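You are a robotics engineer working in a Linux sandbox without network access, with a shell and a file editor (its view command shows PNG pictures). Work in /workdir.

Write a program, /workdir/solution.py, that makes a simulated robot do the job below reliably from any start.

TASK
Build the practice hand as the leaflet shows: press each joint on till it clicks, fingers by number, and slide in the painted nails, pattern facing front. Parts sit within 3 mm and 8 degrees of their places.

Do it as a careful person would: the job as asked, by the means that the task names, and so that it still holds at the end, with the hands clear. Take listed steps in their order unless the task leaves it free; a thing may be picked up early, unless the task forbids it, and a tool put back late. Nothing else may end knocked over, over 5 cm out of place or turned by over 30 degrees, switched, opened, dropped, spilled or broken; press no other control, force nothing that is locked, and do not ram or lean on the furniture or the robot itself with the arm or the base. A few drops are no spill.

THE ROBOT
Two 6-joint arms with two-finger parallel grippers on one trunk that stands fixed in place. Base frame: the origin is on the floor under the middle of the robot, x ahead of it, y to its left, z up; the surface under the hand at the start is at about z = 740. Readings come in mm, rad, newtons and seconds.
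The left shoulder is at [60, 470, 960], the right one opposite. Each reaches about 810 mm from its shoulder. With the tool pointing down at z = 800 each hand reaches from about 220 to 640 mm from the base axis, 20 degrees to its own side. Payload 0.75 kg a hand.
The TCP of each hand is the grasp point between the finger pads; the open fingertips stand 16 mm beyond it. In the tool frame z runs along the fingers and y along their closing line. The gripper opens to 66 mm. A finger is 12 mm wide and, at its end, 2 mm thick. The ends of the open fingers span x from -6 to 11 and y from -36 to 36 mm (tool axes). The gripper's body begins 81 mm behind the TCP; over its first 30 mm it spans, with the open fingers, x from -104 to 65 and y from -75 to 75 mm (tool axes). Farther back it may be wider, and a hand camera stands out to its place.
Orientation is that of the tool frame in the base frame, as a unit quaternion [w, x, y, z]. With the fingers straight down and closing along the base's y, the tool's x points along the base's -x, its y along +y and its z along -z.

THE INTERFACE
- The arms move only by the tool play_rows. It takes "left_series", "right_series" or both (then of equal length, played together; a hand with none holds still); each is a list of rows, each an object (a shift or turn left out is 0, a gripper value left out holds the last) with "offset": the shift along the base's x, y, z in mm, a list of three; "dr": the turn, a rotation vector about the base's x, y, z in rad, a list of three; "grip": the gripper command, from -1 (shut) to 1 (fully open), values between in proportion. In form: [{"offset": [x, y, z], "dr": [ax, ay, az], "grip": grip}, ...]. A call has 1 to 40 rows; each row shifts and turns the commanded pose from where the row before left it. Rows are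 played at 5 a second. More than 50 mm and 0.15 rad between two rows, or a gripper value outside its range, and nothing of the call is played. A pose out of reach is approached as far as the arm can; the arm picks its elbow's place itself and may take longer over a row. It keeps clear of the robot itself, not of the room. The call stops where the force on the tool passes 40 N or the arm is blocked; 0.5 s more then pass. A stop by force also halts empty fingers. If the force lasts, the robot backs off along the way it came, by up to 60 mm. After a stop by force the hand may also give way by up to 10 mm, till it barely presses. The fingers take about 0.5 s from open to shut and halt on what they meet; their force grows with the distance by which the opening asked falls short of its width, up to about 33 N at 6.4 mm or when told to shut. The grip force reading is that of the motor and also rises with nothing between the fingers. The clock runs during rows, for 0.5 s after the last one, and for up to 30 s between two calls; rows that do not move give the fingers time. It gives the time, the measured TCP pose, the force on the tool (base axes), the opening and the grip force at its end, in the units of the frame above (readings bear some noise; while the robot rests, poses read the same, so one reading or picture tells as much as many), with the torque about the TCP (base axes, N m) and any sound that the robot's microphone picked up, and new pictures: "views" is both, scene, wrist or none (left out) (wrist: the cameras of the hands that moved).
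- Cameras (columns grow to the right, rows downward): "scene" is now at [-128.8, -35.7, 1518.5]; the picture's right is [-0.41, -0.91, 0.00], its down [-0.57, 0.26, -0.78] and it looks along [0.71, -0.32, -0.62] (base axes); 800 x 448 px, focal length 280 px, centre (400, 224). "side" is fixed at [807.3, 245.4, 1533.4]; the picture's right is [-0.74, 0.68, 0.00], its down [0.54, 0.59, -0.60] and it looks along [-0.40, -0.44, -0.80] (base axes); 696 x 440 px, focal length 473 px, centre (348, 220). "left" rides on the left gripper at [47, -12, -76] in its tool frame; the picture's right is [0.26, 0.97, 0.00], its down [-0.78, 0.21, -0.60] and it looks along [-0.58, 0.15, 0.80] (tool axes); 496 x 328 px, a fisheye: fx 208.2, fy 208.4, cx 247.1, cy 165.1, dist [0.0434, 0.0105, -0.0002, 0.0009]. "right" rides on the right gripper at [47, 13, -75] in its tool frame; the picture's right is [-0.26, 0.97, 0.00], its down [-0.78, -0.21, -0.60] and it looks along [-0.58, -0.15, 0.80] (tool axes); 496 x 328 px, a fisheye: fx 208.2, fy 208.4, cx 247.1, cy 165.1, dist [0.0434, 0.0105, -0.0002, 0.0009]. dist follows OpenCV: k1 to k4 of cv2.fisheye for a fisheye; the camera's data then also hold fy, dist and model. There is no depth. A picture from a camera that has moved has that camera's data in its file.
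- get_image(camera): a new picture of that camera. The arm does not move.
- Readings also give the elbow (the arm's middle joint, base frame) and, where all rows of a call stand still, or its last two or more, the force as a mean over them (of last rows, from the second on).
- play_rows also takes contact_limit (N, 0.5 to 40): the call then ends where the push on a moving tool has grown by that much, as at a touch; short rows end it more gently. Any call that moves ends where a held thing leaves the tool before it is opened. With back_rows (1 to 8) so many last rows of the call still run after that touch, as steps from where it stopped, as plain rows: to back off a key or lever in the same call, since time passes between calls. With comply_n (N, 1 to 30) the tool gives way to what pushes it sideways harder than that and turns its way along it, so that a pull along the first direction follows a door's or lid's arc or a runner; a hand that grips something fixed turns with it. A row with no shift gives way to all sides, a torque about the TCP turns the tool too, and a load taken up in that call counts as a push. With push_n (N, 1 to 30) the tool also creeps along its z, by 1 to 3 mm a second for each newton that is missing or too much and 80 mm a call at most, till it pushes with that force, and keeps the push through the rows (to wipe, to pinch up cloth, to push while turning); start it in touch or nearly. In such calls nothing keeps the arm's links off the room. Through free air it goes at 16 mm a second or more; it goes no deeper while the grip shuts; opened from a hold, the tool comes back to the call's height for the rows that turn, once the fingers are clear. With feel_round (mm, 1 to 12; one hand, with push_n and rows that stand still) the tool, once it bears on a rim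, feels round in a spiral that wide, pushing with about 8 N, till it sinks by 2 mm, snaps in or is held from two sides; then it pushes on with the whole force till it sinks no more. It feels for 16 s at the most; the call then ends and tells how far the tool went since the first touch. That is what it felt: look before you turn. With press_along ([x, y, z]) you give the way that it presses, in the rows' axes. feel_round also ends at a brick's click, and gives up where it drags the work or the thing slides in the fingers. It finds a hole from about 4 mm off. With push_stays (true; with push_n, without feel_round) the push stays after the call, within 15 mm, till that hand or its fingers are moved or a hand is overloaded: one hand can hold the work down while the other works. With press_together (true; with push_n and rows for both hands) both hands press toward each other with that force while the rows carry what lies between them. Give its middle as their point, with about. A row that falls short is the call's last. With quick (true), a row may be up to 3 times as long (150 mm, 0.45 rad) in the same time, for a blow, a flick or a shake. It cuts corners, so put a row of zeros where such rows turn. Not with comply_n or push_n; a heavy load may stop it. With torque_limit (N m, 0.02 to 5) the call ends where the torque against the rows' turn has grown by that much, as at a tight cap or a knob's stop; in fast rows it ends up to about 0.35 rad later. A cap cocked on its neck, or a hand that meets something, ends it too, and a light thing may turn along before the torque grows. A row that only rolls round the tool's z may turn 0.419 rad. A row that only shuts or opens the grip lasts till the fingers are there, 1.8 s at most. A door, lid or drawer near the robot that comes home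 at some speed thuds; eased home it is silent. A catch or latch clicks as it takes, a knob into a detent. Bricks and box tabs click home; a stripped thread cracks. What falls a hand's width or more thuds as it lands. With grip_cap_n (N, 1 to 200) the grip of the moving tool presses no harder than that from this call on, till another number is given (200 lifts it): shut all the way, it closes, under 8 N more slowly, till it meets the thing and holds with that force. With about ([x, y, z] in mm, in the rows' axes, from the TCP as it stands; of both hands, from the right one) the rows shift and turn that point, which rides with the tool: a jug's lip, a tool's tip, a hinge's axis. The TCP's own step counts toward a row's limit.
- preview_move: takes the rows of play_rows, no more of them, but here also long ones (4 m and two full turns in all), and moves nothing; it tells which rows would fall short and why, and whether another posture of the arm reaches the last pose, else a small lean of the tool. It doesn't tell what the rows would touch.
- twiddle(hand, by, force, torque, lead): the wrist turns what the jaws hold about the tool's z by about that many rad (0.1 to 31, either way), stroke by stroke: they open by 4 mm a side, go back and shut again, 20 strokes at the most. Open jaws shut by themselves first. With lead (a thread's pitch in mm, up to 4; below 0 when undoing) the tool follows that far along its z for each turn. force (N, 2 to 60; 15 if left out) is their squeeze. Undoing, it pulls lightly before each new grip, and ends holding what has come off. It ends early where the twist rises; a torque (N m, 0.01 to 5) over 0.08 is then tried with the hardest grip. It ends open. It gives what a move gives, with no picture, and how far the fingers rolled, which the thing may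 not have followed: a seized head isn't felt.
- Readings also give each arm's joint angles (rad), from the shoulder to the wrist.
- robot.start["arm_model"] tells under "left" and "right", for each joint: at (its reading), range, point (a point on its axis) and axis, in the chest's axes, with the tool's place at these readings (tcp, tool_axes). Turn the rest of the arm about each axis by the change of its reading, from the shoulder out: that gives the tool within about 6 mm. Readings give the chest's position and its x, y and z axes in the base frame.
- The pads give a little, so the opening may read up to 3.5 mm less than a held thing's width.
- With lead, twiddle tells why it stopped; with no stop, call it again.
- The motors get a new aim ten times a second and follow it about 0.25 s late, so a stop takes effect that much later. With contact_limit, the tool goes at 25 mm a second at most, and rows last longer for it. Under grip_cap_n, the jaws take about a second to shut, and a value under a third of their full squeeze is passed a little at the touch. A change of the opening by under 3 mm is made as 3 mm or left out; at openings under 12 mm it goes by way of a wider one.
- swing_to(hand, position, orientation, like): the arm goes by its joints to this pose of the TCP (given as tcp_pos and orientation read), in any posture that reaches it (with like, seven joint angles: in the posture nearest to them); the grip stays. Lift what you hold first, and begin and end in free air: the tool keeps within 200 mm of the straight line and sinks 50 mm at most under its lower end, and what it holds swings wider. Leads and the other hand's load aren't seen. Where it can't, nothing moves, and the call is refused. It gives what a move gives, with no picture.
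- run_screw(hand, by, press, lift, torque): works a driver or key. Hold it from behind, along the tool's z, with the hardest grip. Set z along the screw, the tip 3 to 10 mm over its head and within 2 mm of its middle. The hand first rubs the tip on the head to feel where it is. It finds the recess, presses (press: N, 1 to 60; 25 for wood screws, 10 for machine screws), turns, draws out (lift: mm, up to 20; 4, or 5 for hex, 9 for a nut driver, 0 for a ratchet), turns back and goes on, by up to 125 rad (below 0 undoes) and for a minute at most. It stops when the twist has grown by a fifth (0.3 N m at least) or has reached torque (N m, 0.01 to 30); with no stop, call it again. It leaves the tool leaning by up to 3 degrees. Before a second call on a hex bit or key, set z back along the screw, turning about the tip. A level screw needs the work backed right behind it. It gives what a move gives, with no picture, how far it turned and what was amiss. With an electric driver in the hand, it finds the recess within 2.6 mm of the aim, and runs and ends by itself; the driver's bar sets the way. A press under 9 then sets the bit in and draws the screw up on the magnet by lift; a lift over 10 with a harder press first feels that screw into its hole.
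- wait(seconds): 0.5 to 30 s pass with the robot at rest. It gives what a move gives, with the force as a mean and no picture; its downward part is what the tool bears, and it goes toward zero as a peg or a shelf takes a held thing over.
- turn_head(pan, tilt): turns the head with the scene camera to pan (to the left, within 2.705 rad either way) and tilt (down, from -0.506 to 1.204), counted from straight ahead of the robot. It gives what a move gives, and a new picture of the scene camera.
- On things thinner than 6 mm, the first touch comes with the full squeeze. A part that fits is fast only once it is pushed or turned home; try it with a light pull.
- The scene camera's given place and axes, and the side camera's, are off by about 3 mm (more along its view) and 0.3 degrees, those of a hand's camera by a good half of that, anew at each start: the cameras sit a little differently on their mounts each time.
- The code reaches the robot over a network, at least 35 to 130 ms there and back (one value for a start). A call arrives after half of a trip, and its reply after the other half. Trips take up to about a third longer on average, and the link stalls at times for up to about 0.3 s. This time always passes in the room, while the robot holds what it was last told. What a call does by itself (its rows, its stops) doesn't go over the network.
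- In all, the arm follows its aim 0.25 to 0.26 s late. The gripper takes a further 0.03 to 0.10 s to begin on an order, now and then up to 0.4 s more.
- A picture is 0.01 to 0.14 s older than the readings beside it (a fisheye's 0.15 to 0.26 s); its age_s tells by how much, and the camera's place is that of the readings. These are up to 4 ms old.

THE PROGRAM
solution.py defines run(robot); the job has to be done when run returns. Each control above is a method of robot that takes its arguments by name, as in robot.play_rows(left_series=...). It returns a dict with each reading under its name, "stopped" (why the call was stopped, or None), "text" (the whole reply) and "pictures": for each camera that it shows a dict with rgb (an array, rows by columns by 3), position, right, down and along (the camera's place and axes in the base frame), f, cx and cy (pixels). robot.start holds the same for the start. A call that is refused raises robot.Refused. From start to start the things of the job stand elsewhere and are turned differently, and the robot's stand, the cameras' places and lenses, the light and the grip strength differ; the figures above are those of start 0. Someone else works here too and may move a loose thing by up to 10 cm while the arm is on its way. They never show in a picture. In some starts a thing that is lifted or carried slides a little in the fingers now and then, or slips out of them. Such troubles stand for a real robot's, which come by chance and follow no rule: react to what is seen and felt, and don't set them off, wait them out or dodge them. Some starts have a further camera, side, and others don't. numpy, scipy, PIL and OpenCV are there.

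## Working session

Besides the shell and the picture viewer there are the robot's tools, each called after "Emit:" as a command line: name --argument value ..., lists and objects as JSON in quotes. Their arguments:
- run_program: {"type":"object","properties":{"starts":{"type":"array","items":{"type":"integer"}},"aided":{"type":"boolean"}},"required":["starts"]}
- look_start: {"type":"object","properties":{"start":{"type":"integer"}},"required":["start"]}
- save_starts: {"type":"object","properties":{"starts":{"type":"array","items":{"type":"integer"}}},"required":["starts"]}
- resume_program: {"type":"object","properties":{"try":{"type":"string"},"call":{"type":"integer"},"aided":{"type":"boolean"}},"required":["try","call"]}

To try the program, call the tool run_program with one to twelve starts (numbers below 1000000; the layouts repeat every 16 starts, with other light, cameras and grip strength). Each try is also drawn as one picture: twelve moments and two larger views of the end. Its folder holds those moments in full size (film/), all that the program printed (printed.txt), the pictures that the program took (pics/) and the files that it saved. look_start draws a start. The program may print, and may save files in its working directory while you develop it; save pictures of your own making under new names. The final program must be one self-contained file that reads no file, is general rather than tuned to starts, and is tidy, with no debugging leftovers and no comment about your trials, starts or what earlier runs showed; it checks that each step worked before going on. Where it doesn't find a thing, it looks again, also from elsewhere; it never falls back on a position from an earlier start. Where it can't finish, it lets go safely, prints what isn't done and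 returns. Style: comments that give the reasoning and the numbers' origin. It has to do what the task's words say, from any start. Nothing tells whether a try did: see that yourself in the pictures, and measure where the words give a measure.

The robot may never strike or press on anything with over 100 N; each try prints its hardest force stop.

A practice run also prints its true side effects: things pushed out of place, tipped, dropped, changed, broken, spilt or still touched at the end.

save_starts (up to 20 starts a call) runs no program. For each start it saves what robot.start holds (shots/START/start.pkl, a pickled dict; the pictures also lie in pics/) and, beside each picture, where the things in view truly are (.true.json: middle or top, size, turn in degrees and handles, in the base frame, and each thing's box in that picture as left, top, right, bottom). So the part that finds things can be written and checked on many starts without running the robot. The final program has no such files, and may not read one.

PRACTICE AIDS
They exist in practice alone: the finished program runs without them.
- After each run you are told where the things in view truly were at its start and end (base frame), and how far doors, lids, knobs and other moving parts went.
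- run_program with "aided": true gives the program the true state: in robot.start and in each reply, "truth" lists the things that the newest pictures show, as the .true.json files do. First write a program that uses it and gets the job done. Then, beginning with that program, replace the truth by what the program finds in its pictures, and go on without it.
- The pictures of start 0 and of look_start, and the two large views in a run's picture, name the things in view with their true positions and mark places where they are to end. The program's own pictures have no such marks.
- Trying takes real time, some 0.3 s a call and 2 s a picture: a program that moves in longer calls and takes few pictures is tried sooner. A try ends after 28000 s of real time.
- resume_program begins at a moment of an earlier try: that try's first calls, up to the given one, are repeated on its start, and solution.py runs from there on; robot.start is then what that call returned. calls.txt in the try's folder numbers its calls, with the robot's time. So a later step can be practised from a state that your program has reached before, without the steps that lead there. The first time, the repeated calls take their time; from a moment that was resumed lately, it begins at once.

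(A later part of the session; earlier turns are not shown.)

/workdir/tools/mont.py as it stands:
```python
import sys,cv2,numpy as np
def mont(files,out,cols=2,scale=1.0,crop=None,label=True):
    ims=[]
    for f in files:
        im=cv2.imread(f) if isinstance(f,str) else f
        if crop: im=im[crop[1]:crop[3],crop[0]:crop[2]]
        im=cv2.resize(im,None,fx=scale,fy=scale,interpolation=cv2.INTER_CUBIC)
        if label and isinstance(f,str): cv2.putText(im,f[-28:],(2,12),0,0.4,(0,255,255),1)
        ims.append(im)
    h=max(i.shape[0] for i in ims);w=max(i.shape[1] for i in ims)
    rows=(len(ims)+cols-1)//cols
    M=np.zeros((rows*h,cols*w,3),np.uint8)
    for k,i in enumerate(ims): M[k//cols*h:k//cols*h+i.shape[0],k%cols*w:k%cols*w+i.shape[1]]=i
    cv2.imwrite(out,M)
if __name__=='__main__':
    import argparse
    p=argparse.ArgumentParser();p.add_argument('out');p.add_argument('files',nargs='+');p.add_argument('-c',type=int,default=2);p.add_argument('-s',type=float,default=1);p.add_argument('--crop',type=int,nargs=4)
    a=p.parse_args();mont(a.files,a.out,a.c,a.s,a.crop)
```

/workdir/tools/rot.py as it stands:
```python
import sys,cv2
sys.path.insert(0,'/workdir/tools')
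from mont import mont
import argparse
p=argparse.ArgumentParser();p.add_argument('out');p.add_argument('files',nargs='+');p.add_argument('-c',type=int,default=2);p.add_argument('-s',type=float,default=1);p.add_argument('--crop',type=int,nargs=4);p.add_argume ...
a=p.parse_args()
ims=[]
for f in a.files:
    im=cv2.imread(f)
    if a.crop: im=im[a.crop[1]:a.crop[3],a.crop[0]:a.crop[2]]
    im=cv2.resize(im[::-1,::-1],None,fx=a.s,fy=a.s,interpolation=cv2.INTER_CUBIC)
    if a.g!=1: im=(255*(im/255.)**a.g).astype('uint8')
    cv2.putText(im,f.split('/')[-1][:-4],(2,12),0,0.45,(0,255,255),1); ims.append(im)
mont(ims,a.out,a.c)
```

View /workdir/v/a.png

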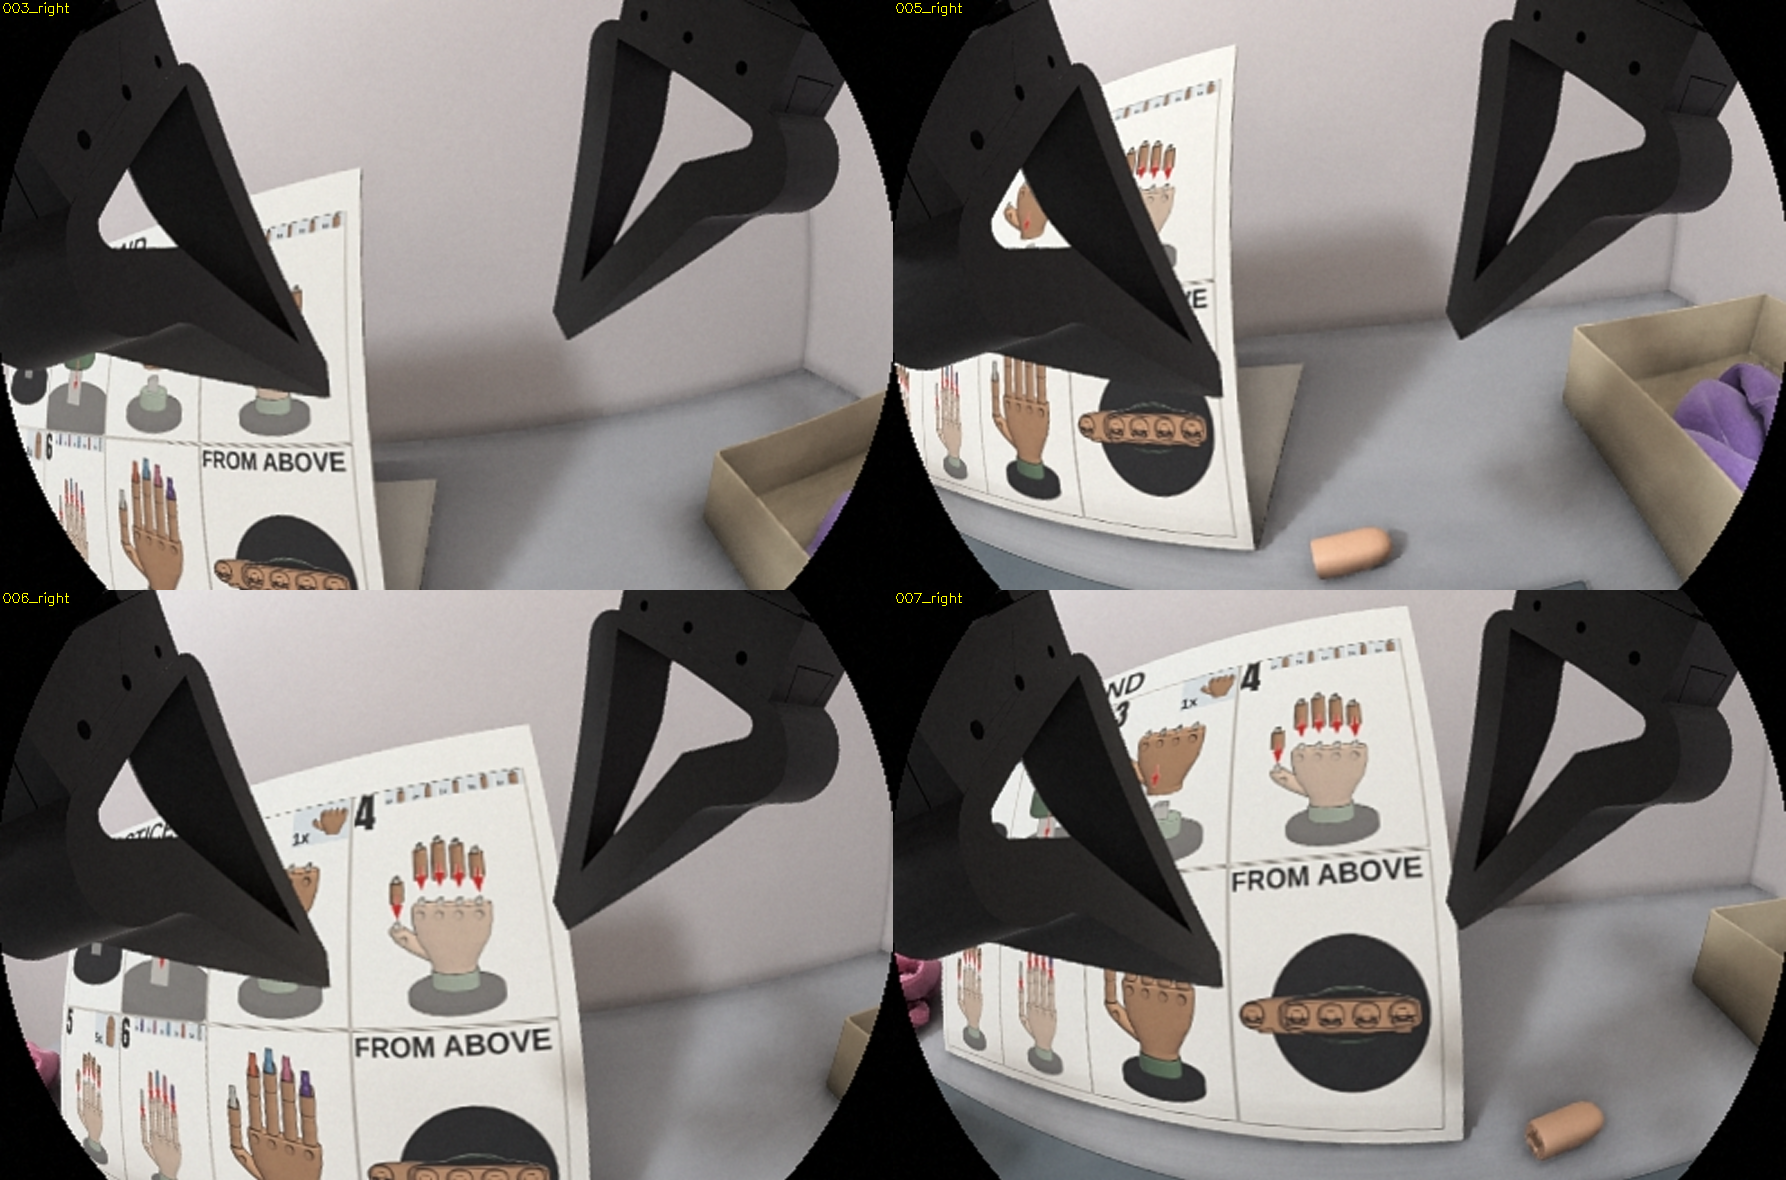

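```bash
cd /workdir; mkdir -p dev; cat > dev/kin.py <<'E'
import numpy as np
from scipy.spatial.transform import Rotation as Rot
np.set_printoptions(precision=2, suppress=True, linewidth=200)
L1,L2,L3,A0=305.9,300.0,199.6,0.1957
SG={'right':1,'left':-1}
LO=np.array([-3.05,-1.815,0.035,-3.05,-1.83,-3.05]);HI=np.array([3.05,1.22,3.1,3.05,2.199,3.05])
def rz(a): c,s=np.cos(a),np.sin(a); return np.array([[c,-s,0],[s,c,0],[0,0,1.]])
def ry(a): c,s=np.cos(a),np.sin(a); return np.array([[c,0,s],[0,1.,0],[-s,0,c]])
def rx(a): c,s=np.cos(a),np.sin(a); return np.array([[1.,0,0],[0,c,-s],[0,s,c]])
def T(R=None,p=(0,0,0)):
    M=np.eye(4); M[:3,3]=p
    if R is not None: M[:3,:3]=R
    return M
def sh(h): return np.array([60,-470*SG[h],960.])
def fk(h,q):
    s=SG[h];A=rz(s*q[0]);F=A@ry(q[1]+q[2]);R=F@rz(s*q[3])@ry(q[4])@rz(s*q[5])
    return T(R,sh(h)+A@ry(q[1]+A0)[:,2]*L1+F[:,2]*L2+R[:,2]*L3)
def iks(h,M,reach=598):
    s=SG[h];w=M[:3,3]-M[:3,2]*L3-sh(h);d=np.linalg.norm(w)
    if d>reach or d<120: return []
    az=np.arctan2(w[1],w[0]);a=np.arctan2(np.hypot(w[0],w[1]),w[2])
    u=a-np.arccos((L1*L1+d*d-L2*L2)/(2*L1*d));f=a+np.arccos((L2*L2+d*d-L1*L1)/(2*L2*d))
    W=(rz(az)@ry(f)).T@M[:3,:3];out=[]
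    for k in(1,-1):
        q=np.array([s*az,u-A0,f-u+A0,s*np.arctan2(k*W[1,2],k*W[0,2]),k*np.arccos(np.clip(W[2,2],-1,1)),s*np.arctan2(k*W[2,1],-k*W[2,0])])
        if (q>LO+.03).all() and (q<HI-.03).all(): out.append(q)
    return out
def ik(h,M,near):
    o=iks(h,M); return min(o,key=lambda q:np.abs(q-near).sum()) if o else None
def tool(az,tilt,roll=0):
    d=np.radians; return rz(d(az))@ry(np.pi-d(tilt))@rz(d(roll))
def pose(r,h):
    q=r[h+'_orientation']; return T(Rot.from_quat([q[1],q[2],q[3],q[0]]).as_matrix(),r[h+'_tcp_pos'])
def joints(r,h): return np.array(r[h+'_joint angles'])[[0,1,3,4,5,6]]
def rv(R): return Rot.from_matrix(R).as_rotvec()
class Arm:
    def __init__(s,robot,h,log):
        s.robot,s.h,s.log=robot,h,log; s.r=robot.start; s.cmd=pose(s.r,h); s.qc=joints(s.r,h)
    def play(s,Ms,hold=2,grip=None,**kw):
        rows=[];c=s.cmd
        for M in Ms:
            rows.append({'offset':(M[:3,3]-c[:3,3]).tolist(),'dr':rv(M[:3,:3]@c[:3,:3].T).tolist()});c=M
        rows+=[{'offset':[0,0,0]} for _ in range(hold)]
        if grip is not None: rows[0]['grip']=grip
        while rows:
            k=dict(kw)
            if len(rows)>40: k.pop('views',None)
            r=s.robot.play_rows(**{s.h+'_series':rows[:40]},**k); rows=rows[40:]
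            if r['stopped']: break
        s.r=r; s.cmd=c
        if r['stopped']: print('STOP',r['stopped']); s.cmd=pose(r,s.h)
        ex=[l for l in r['text'].split('\n') if not l.startswith(('left_','right_','time_s','chest','head','left joints','right joints'))]
        if ex: print('   TEXT',ex)
        q=ik(s.h,s.cmd,joints(r,s.h))
        if q is not None: s.qc=q
        s.log.append(dict(h=s.h,cmd=s.cmd,qc=s.qc,r=r))
        return r
    def go(s,M,**kw):
        q=ik(s.h,M,s.qc)
        if q is None: print('UNREACHABLE',M[:3,3]); return None
        a=fk(s.h,s.qc)
        n=int(max(np.abs(q-s.qc).sum()/0.2,np.abs(q-s.qc)[1:5].sum()/.14,np.linalg.norm(M[:3,3]-a[:3,3])/30,np.linalg.norm(rv(M[:3,:3]@a[:3,:3].T))/.1))+1
        r=s.play([fk(s.h,s.qc+(q-s.qc)*(i+1)/n) for i in range(n-1)]+[M],**kw)
        s.rep(); return r
    def line(s,M,step=20,**kw):
        a=s.cmd; v=rv(M[:3,:3]@a[:3,:3].T); d=M[:3,3]-a[:3,3]
        n=int(max(np.linalg.norm(d)/step,np.linalg.norm(v)/.1))+1
        Ms=[T(Rot.from_rotvec(v*(i+1)/n).as_matrix()@a[:3,:3],a[:3,3]+d*(i+1)/n) for i in range(n)]
        if any(not iks(s.h,m,603) for m in Ms): print('UNREACHABLE line',M[:3,3]); return None
        r=s.play(Ms,**kw); s.rep(); return r
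    def rep(s):
        r=s.r;P=pose(r,s.h)
        print(len(s.log),s.h,'at',P[:3,3],'err',P[:3,3]-s.cmd[:3,3],'dq mrad',np.round(1000*(joints(r,s.h)-s.qc)),'F',r[s.h+'_wrist_force'],'w',r[s.h+'_gripper_width'])
E
python3 - <<'E'
import sys; sys.path.insert(0,'dev')
from kin import *
import pickle
for r in pickle.load(open('runs/003_start4/log.pkl','rb'))[::3]:
    for h in SG:
        P=pose(r,h);F=fk(h,joints(r,h)); print(h,F[:3,3]-P[:3,3],np.degrees(rv(F[:3,:3]@P[:3,:3].T)), end=' | ')
    print(r['chest position'])
E
cat > solution.py <<'E'
import sys; sys.path.insert(0,'/workdir/dev')
from kin import *
import pickle
def run(robot):
    log=[];R=Arm(robot,'right',log);L=Arm(robot,'left',log)
    def v(A,p,az,tilt,roll=0,views='wrist'): return A.go(T(tool(az,tilt,roll),p),views=views)
    v(L,[330,300,1000],0,0,views='none')
    v(R,[400,-200,900],0,20)
    v(R,[440,-198,835],0,35)
    v(R,[440,-238,825],0,45)
    v(R,[400,-270,800],0,20)
    v(R,[377,-273,785],0,0)
    v(R,[377,-273,785],60,0)
    v(R,[377,-273,785],90,30)
    v(R,[377,-273,800],0,0,views='none')
    v(R,[377,-273,785],-90,30)
    v(R,[430,-320,830],0,0,views='none')
    v(R,[457,-321,795],-20,0)
    v(R,[457,-321,850],-20,0,views='none')
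    v(R,[500,-198,850],0,0)
    v(R,[500,-238,830],0,0)
    v(R,[560,-238,830],0,0)
    v(R,[560,-158,830],0,0)
    v(R,[590,-200,830],0,25)
    v(R,[590,-278,825],0,30)
    v(R,[678,-248,840],0,25,views='none')
    v(R,[678,-248,785],0,20)
    v(R,[678,-248,850],0,25,views='none')
    v(R,[700,-190,900],15,35)
    v(R,[540,-48,880],40,25)
    v(R,[530,-58,830],40,35)
    v(R,[450,-48,880],0,40,views='none')
    v(R,[490,-48,830],0,40)
    v(R,[330,-300,1000],0,0,views='none')
    v(L,[500,63,880],-40,0)
    v(L,[510,55,800],-40,5)
    v(L,[500,138,880],0,30)
    v(L,[545,138,850],0,45)
    v(L,[545,180,850],0,45)
    v(L,[500,138,900],0,30,views='none')
    v(L,[600,138,880],-20,20)
    v(L,[600,190,880],-20,10)
    v(L,[560,230,900],-80,40,views='none')
    v(L,[588,230,850],-80,40)
    v(L,[560,230,920],-40,30,views='none')
    v(L,[700,60,930],-30,60)
    v(L,[700,130,930],-10,50)
    pickle.dump(log,open('log.pkl','wb'))
E
```

```text
right [ 0.12 -0.05  0.13] [ 0.07 -0.07 -0.06] | left [-0.14 -0.03  0.12] [-0.04  0.14 -0.1 ] | [0.0, 0.0, 959.9]
right [-0.01  0.25  0.45] [-0.13 -0.05  0.07] | left [0.04 0.28 0.16] [-0.01  0.07 -0.04] | [0.0, 0.0, 959.9]
right [-0.08 -0.29  0.98] [-0.05  0.04  0.08] | left [-0.17  0.3   0.2 ] [ 0.1  -0.04 -0.04] | [0.0, 0.0, 959.9]
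right [-0.01  0.52  1.36] [-0.   -0.08  0.18] | left [0.03 0.1  0.2 ] [-0.01 -0.04 -0.16] | [0.0, 0.0, 959.9]
right [0.2  0.43 0.32] [ 0.1  -0.07  0.13] | left [ 0.05 -0.25  0.42] [-0.04 -0.09 -0.16] | [0.0, 0.0, 959.9]
right [ 0.05 -0.02  0.27] [0.   0.07 0.09] | left [-0.17 -0.24 -0.27] [-0.04  0.02 -0.16] | [-0.1, 0.0, 959.9]
right [ 0.03 -0.07 -0.01] [-0.05  0.05  0.04] | left [-0.17 -0.24 -0.17] [-0.04  0.02 -0.16] | [0.0, 0.0, 959.9]
right [0.1  0.16 0.51] [-0.    0.04 -0.03] | left [-0.17 -0.34 -0.17] [-0.04  0.02 -0.16] | [-0.1, 0.3, 959.9]
right [0.25 0.19 0.67] [ 0.13 -0.04  0.03] | left [ 0.18  0.21 -0.17] [-0.04  0.02 -0.1 ] | [0.0, 0.0, 959.9]
right [-0.11 -0.22  0.26] [-0.04  0.08  0.13] | left [-0.32 -0.25  0.18] [-0.03  0.07 -0.07] | [0.0, 0.0, 959.9]
```

Emit:
run_program --starts '[4]' --aided true

```text
start 4: the program ran to its end; ended at 122 s after 40 calls; force stops 0; side effects: none; picture: runs/004_start4/film.png
truly, at the start (base frame, mm): wrist cuff middle [499.0, 63.0, 759.0], turned 16.0 degrees; painted nail middle [605.0, -238.0, 769.0], turned -90.0 degrees; painted nail middle [605.0, -318.0, 769.0], turned -90.0 degrees; painted nail middle [605.0, -198.0, 769.0], turned -90.0 degrees; painted nail middle [605.0, -158.0, 769.0], turned -90.0 degrees; painted nail middle [605.0, -278.0, 769.0], turned -90.0 degrees; practice palm middle [588.0, 138.0, 795.0], turned -90.0 degrees; practice thumb middle [377.0, -273.0, 748.0], turned -173.0 degrees; practice fingertip middle [538.0, -158.0, 766.0], turned -90.0 degrees; practice finger middle [475.0, -158.0, 774.0], turned -90.0 degrees; practice fingertip middle [573.0, -209.0, 757.0], turned -146.0 degrees; practice finger middle [457.0, -321.0, 756.0], turned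 -19.0 degrees; practice fingertip middle [538.0, -238.0, 766.0], turned -90.0 degrees; practice finger middle [475.0, -198.0, 776.0], turned -90.0 degrees; practice fingertip middle [678.0, -248.0, 749.0], turned 14.0 degrees; practice finger middle [475.0, -238.0, 770.0], turned -90.0 degrees
truly, at the end (base frame, mm): wrist cuff middle [499.0, 63.0, 759.0], turned 16.0 degrees; painted nail middle [605.0, -238.0, 769.0], turned -90.0 degrees; painted nail middle [605.0, -318.0, 769.0], turned -90.0 degrees; painted nail middle [605.0, -198.0, 769.0], turned -90.0 degrees; painted nail middle [605.0, -278.0, 769.0], turned -90.0 degrees; practice palm middle [588.0, 138.0, 795.0], turned -90.0 degrees; practice thumb middle [368.0, -282.0, 748.0], turned 165.0 degrees; practice fingertip middle [538.0, -158.0, 766.0], turned -90.0 degrees; practice finger middle [475.0, -158.0, 774.0], turned -90.0 degrees; practice fingertip middle [573.0, -209.0, 757.0], turned -146.0 degrees; practice finger middle [457.0, -321.0, 756.0], turned -19.0 degrees; practice fingertip middle [538.0, -238.0, 766.0], turned -90.0 degrees; practice finger middle [475.0, -198.0, 776.0], turned -90.0 degrees; practice fingertip middle [678.0, -248.0, 749.0], turned 14.0 degrees; practice finger middle [475.0, -238.0, 770.0], turned -90.0 degrees; practice fingertip middle [511.0, -362.0, 750.0], turned 59.0 degrees
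r [-6.2  3.  -5.8] dq mrad [  6. -14.  43.   9. -20.  -1.] F [-10.1, -4.2, 0.1] w 66.0
21 right at [ 672.3 -247.1  779.8] err [-5.7  0.9 -5.2] dq mrad [  2. -22.  58.   9. -27.   1.] F [-8.5, -3.4, 1.5] w 66.0
22 right at [ 675.  -252.9  829.6] err [ -3.   -4.9 -20.4] dq mrad [ -8.  21.  21.  17. -15. -14.] F [10.8, 3.6, -1.7] w 66.0
23 right at [ 697.8 -194.3  892.2] err [-2.2 -4.3 -7.8] dq mrad [-9. -6. 28. 16. -8. -9.] F [-10.7, -4.2, -1.3] w 66.0
24 right at [538.3 -50.2 860.8] err [ -1.7  -2.2 -19.2] dq mrad [-6. 29.  1. 16. -1. -6.] F [7.6, 7.0, -2.1] w 66.0
25 right at [524.5 -61.  812.4] err [ -5.5  -3.  -17.6] dq mrad [ -4.  20.  18.  44. -12. -37.] F [5.5, 5.1, -2.7] w 66.0
26 right at [449.3 -52.4 867.4] err [ -0.7  -4.4 -12.6] dq mrad [ -4.  13.  18.  -9. -15.   4.] F [4.6, 6.2, -1.5] w 66.0
27 right at [484.  -50.8 826.2] err [-6.  -2.8 -3.8] dq mrad [  5. -11.  36. -12. -15.  17.] F [-3.8, -4.7, 1.1] w 66.0
28 right at [ 330.3 -297.4  999.9] err [ 0.3  2.6 -0.1] dq mrad [ 5.  4. -5.  2. -1.  7.] F [1.8, 3.2, -0.3] w 66.0
UNREACHABLE [500.  63. 880.]
29 left at [509.3  59.1 799.2] err [-0.7  4.1 -0.8] dq mrad [-9. -9. 19. 20.  2. -9.] F [-8.5, 8.9, 0.3] w 66.0
30 left at [500.2 140.9 872. ] err [ 0.2  2.9 -8. ] dq mrad [ -9.  12.   0.  22.  -4. -32.] F [6.0, -5.1, -1.5] w 66.0
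31 left at [544.6 136.7 855.8] err [-0.4 -1.3  5.8] dq mrad [ -4. -17.  10.  11. -17. -22.] F [0.3, -1.6, 2.8] w 66.0
32 left at [541.9 179.7 842. ] err [-3.1 -0.3 -8. ] dq mrad [ -3.   7.  10.  11. -19. -23.] F [4.9, -4.4, -3.5] w 66.0
33 left at [497.6 143.4 886.3] err [ -2.4   5.4 -13.7] dq mrad [ -7.  13.  21.   8. -11. -11.] F [-0.5, 0.6, -3.6] w 66.0
34 left at [596.  136.8 878. ] err [-4.  -1.2 -2. ] dq mrad [ -1.  -6.  14.  23.  -0. -15.] F [-9.7, 5.6, -1.5] w 66.0
35 left at [596.3 189.1 879.6] err [-3.7 -0.9 -0.4] dq mrad [-3. -5. 10. 19.  6. -8.] F [-8.0, 3.8, -0.3] w 66.0
36 left at [557.7 227.4 891.1] err [-2.3 -2.6 -8.9] dq mrad [  0.  40. -44. -10.  57.  29.] F [8.1, -2.3, -0.7] w 66.0
37 left at [581.3 228.5 850.5] err [-6.7 -1.5  0.5] dq mrad [ -1.   8. -20. -12.  57.  31.] F [-8.0, 0.6, 0.6] w 66.0
38 left at [560.4 232.1 911.7] err [ 0.4  2.1 -8.3] dq mrad [-15.  22. -14.  44.  27. -42.] F [7.7, -1.1, -1.2] w 66.0
39 left at [700.9  62.8 923.7] err [ 0.9  2.8 -6.3] dq mrad [-12.  11. -13.  79.  23. -81.] F [-11.1, 6.8, 0.0] w 66.0
40 left at [697.5 126.8 908.4] err [ -2.5  -3.2 -21.6] dq mrad [ -1.  26.   5.  32. -12. -40.] F [11.0, -8.6, -0.7] w 66.0
```

```bash
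cd /workdir; ls runs/004_start4/pics/*.png | xargs -n1 basename | tr '\n' ' '; F=($(ls runs/004_start4/pics/0[0-9][0-9]_right.png)); python3 tools/rot.py v/a.png ${F[@]:1:12} -s 2 -c 3 --crop 110 20 390 260
```

```text
000_left.png 000_right.png 000_scene.png 000_side.png 002_right.png 004_right.png 005_right.png 007_right.png 008_right.png 010_right.png 011_right.png 015_right.png 018_right.png 020_right.png 022_right.png 023_right.png 024_right.png 026_right.png 027_right.png 030_right.png 033_right.png 034_right.png 036_right.png 039_right.png 042_left.png 043_left.png 045_left.png 046_left.png 049_left.png 050_left.png 053_left.png 056_left.png 058_left.png 
```

View /workdir/v/a.png

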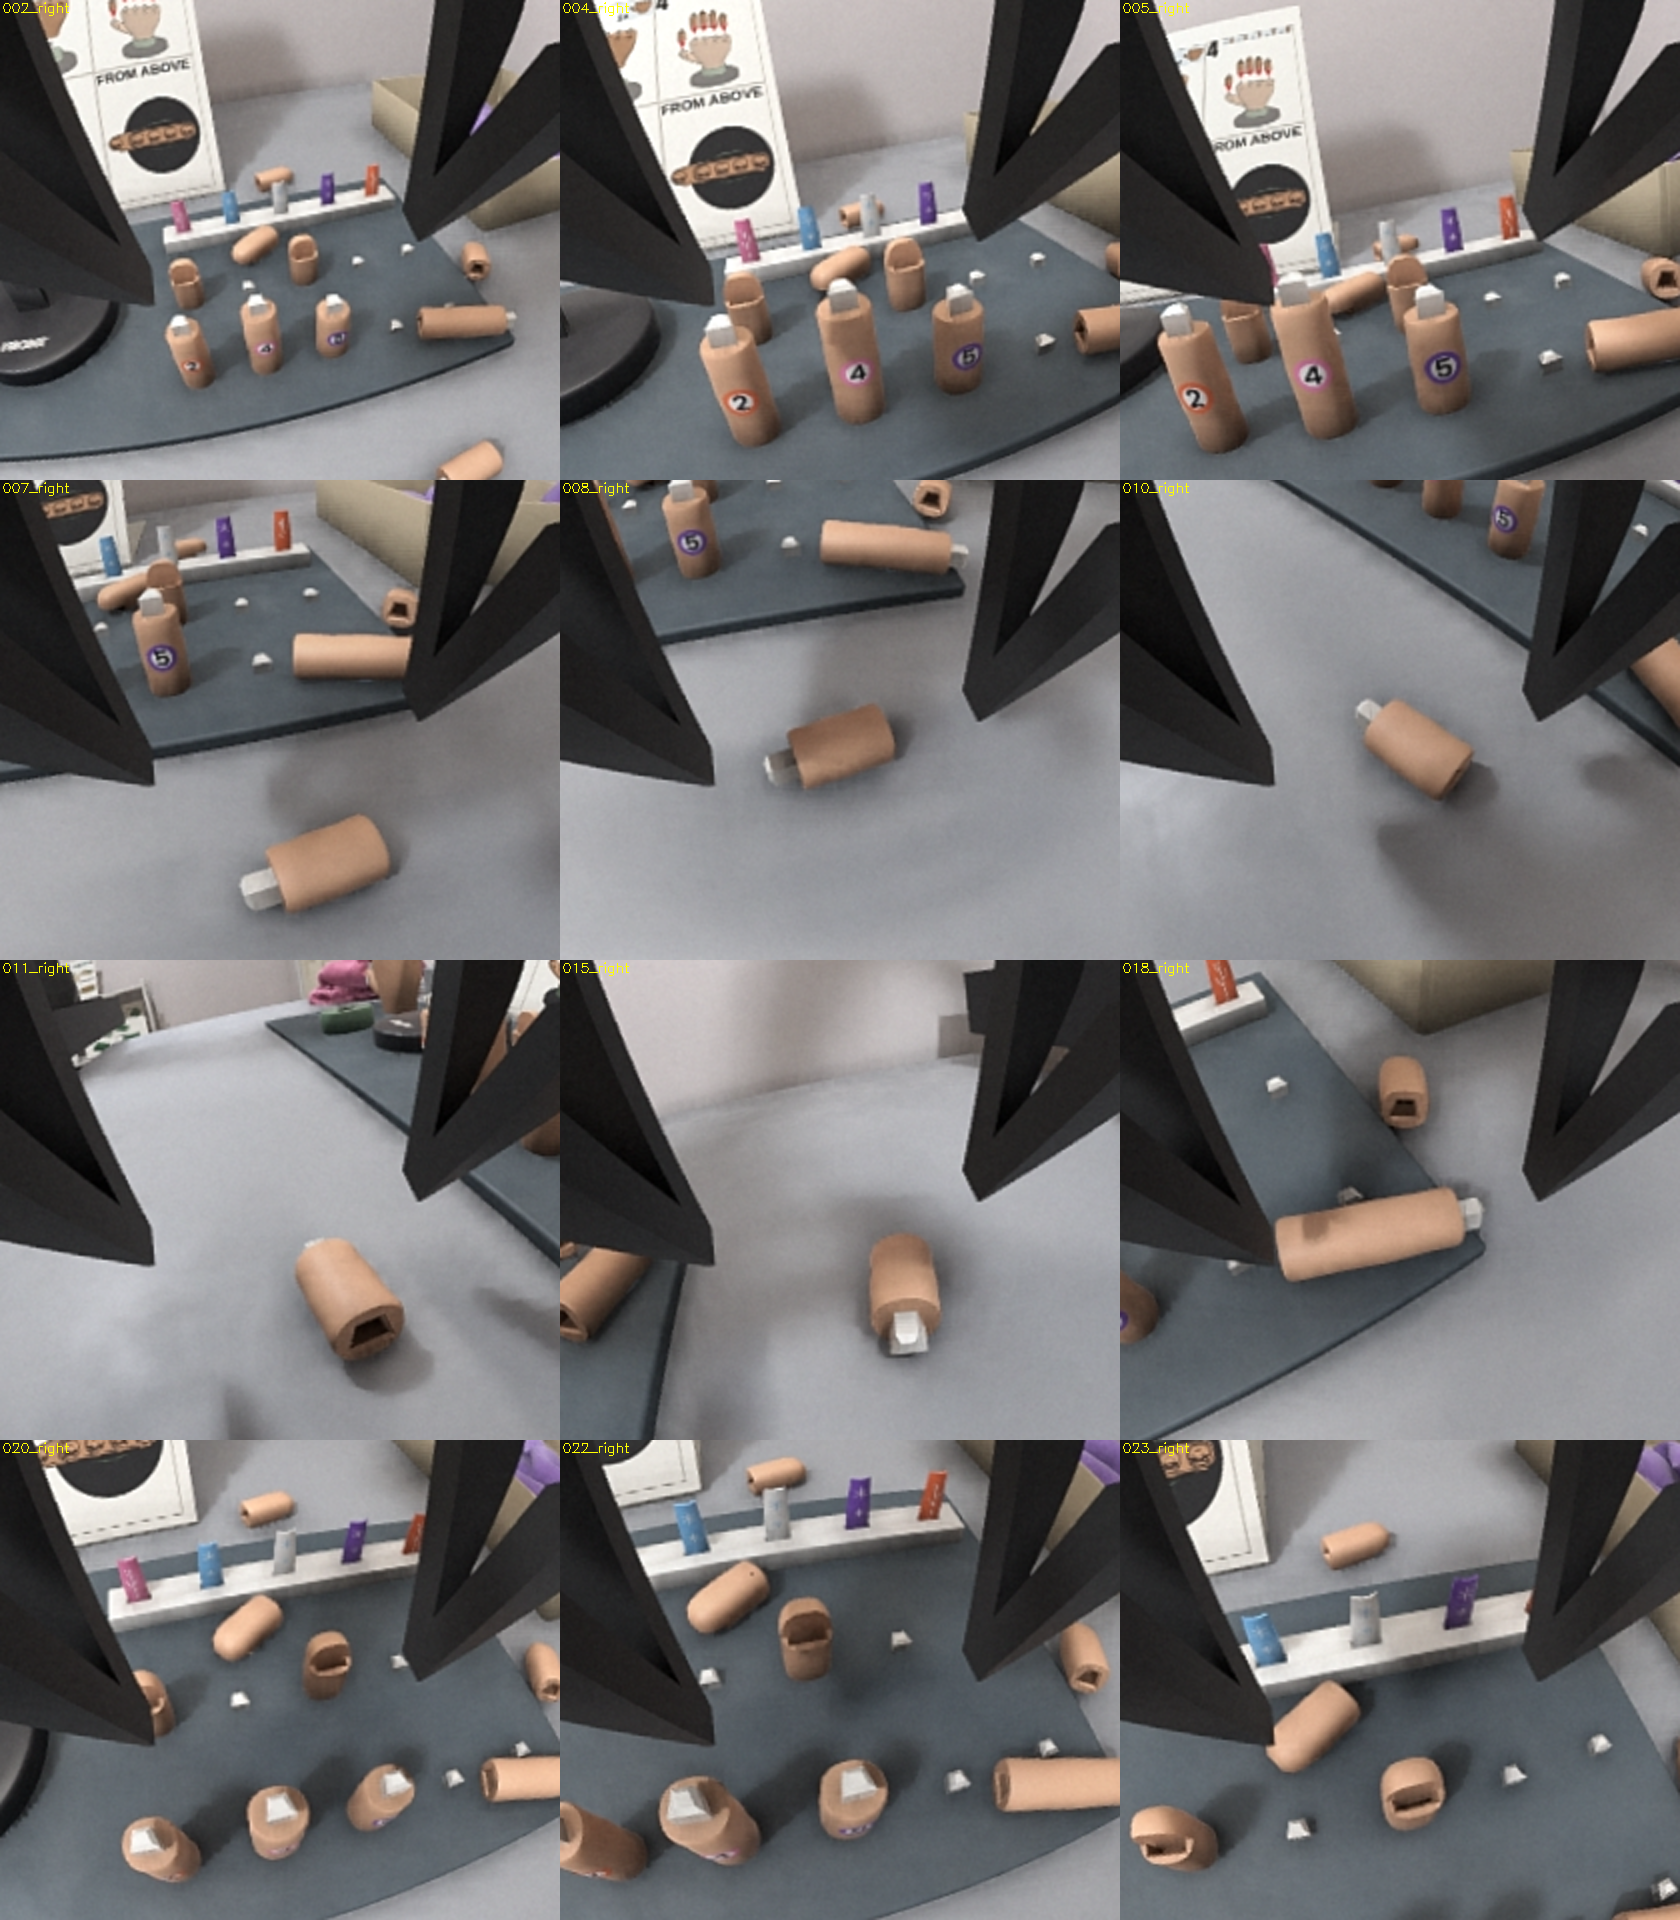

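```bash
cd /workdir; python3 tools/rot.py v/a.png runs/004_start4/pics/{026,027,030,036}_right.png runs/004_start4/pics/0{39_right,42_left,45_left,46_left,49_left,50_left,53_left,56_left}.png -s 1.8 -c 3 --crop 100 10 400 270
```

```text
(no output)
```

View /workdir/v/a.png

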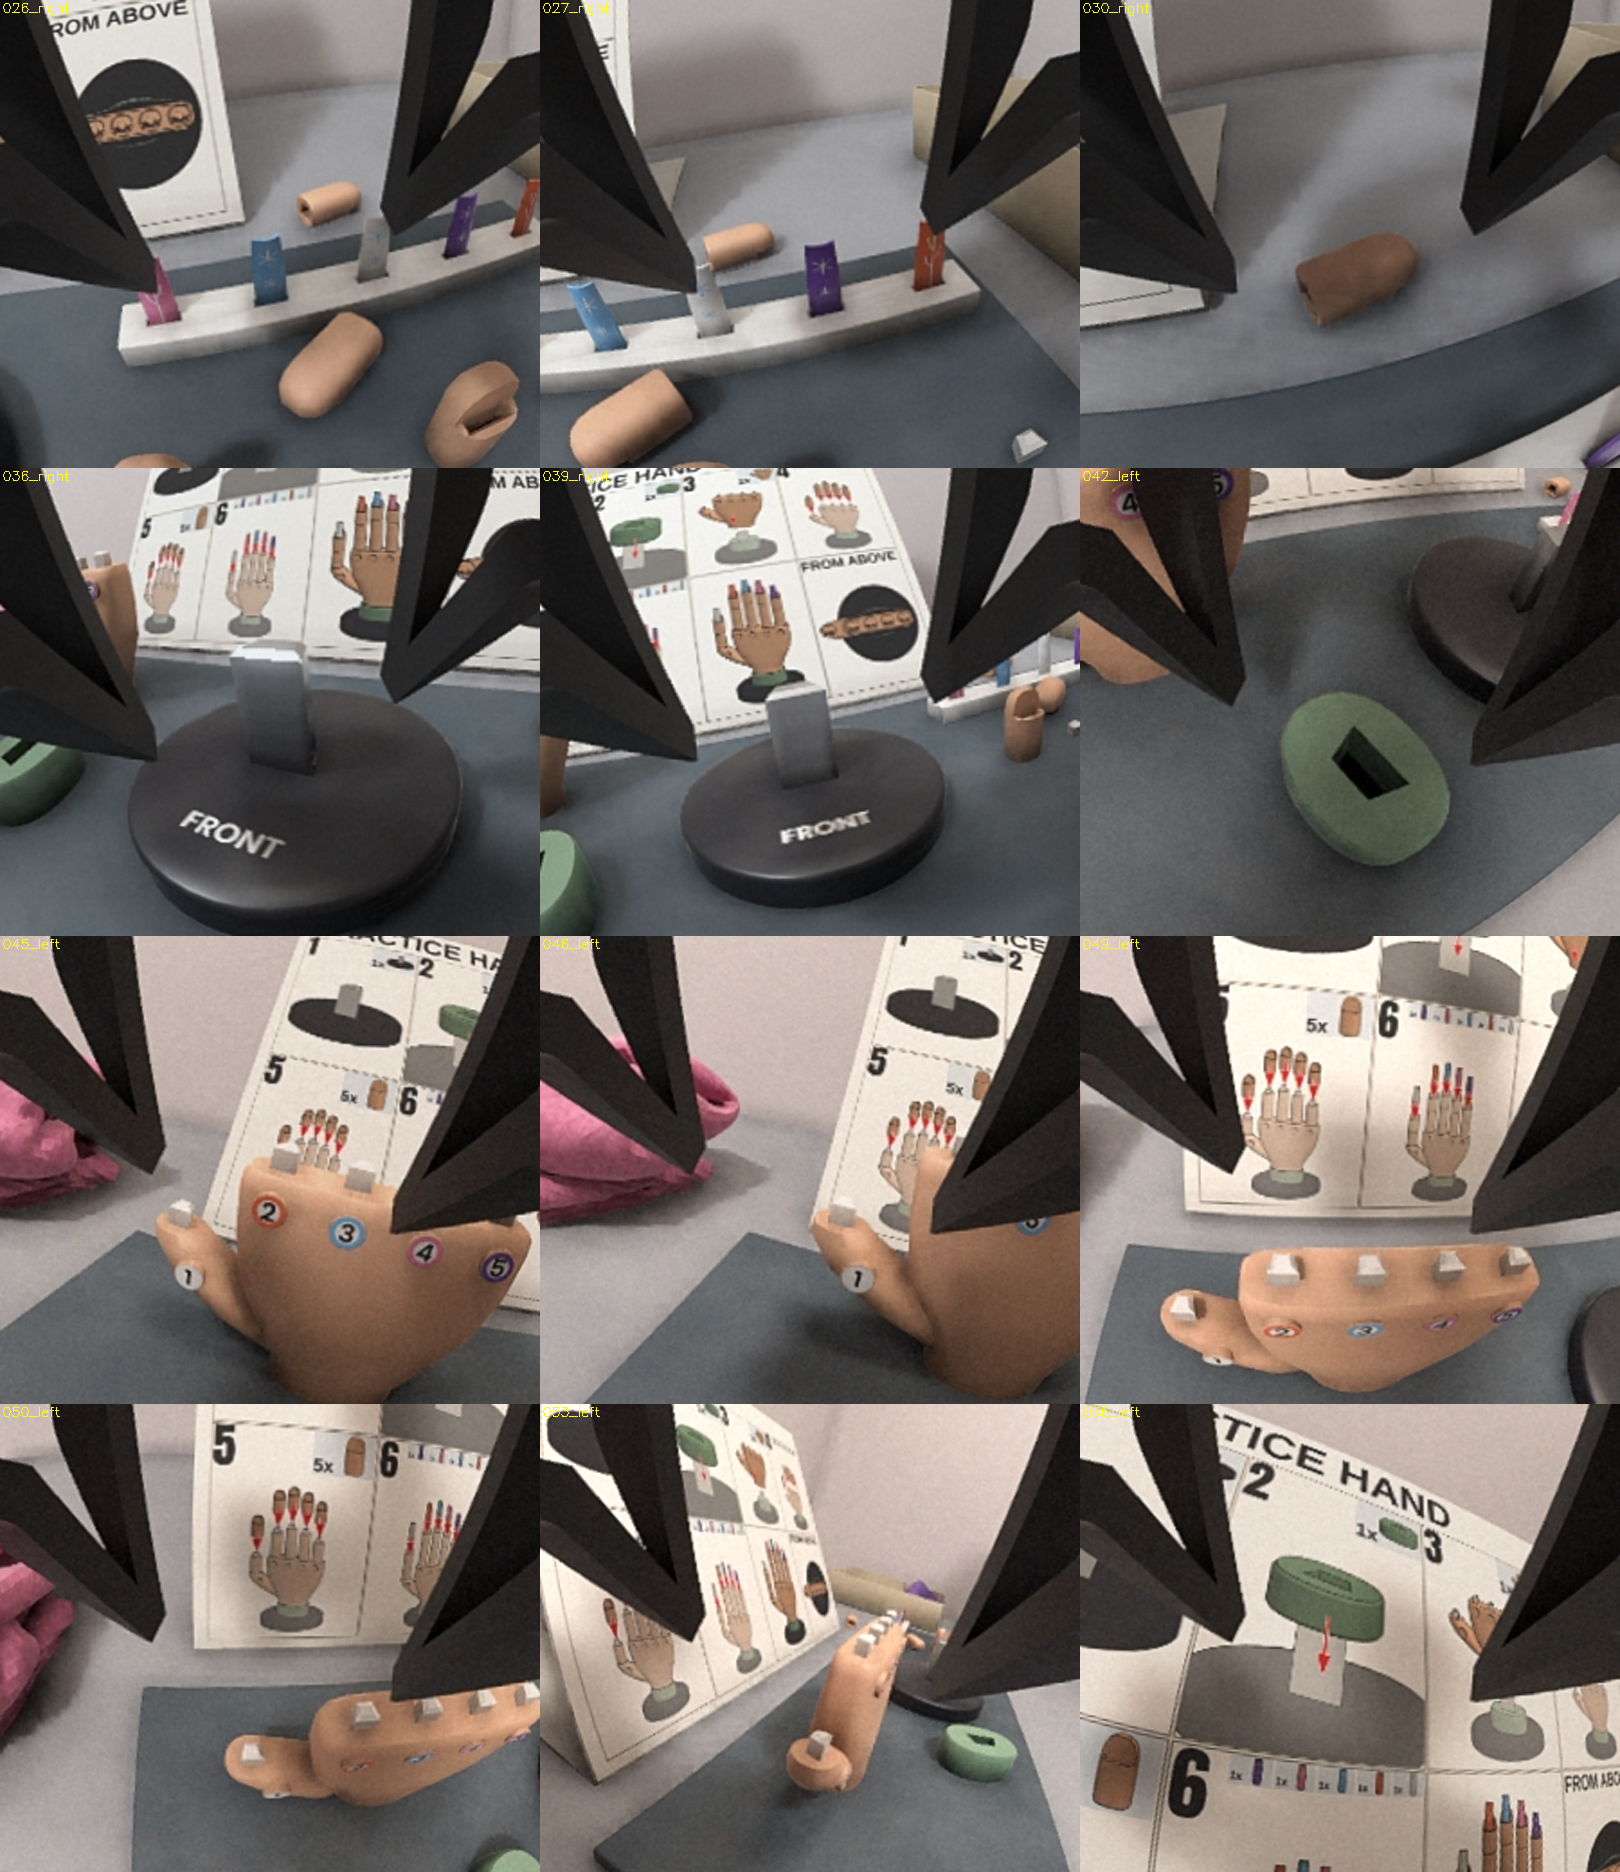

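```bash
cd /workdir; python3 - <<'E'
import sys; sys.path.insert(0,'tools')
from mont import mont
import cv2
P='runs/004_start4/pics/'
def crop(f,cx,cy,x0,y0,s,h=36):
    im=cv2.imread(P+f+'.png')
    u=int(x0-cx/s);v=int(y0-cy/s)
    c=im[v-h:v+h,u-h:u+h][::-1,::-1]
    c=(255*(c/255.)**.8).astype('uint8')
    return cv2.resize(c,None,fx=6,fy=6,interpolation=cv2.INTER_CUBIC)
ims=[crop('011_right',350,345,390,260,2),crop('015_right',345,345,390,260,2),crop('022_right',290,360,390,260,2),crop('023_right',295,350,390,260,2),
crop('026_right',470,410,400,270,1.8),crop('027_right',285,280,400,270,1.8),crop('049_left',215,335,400,270,1.8),crop('036_right',275,225,400,270,1.8)]
mont(ims,'v/a.png',4)
E
```

```text
(no output)
```

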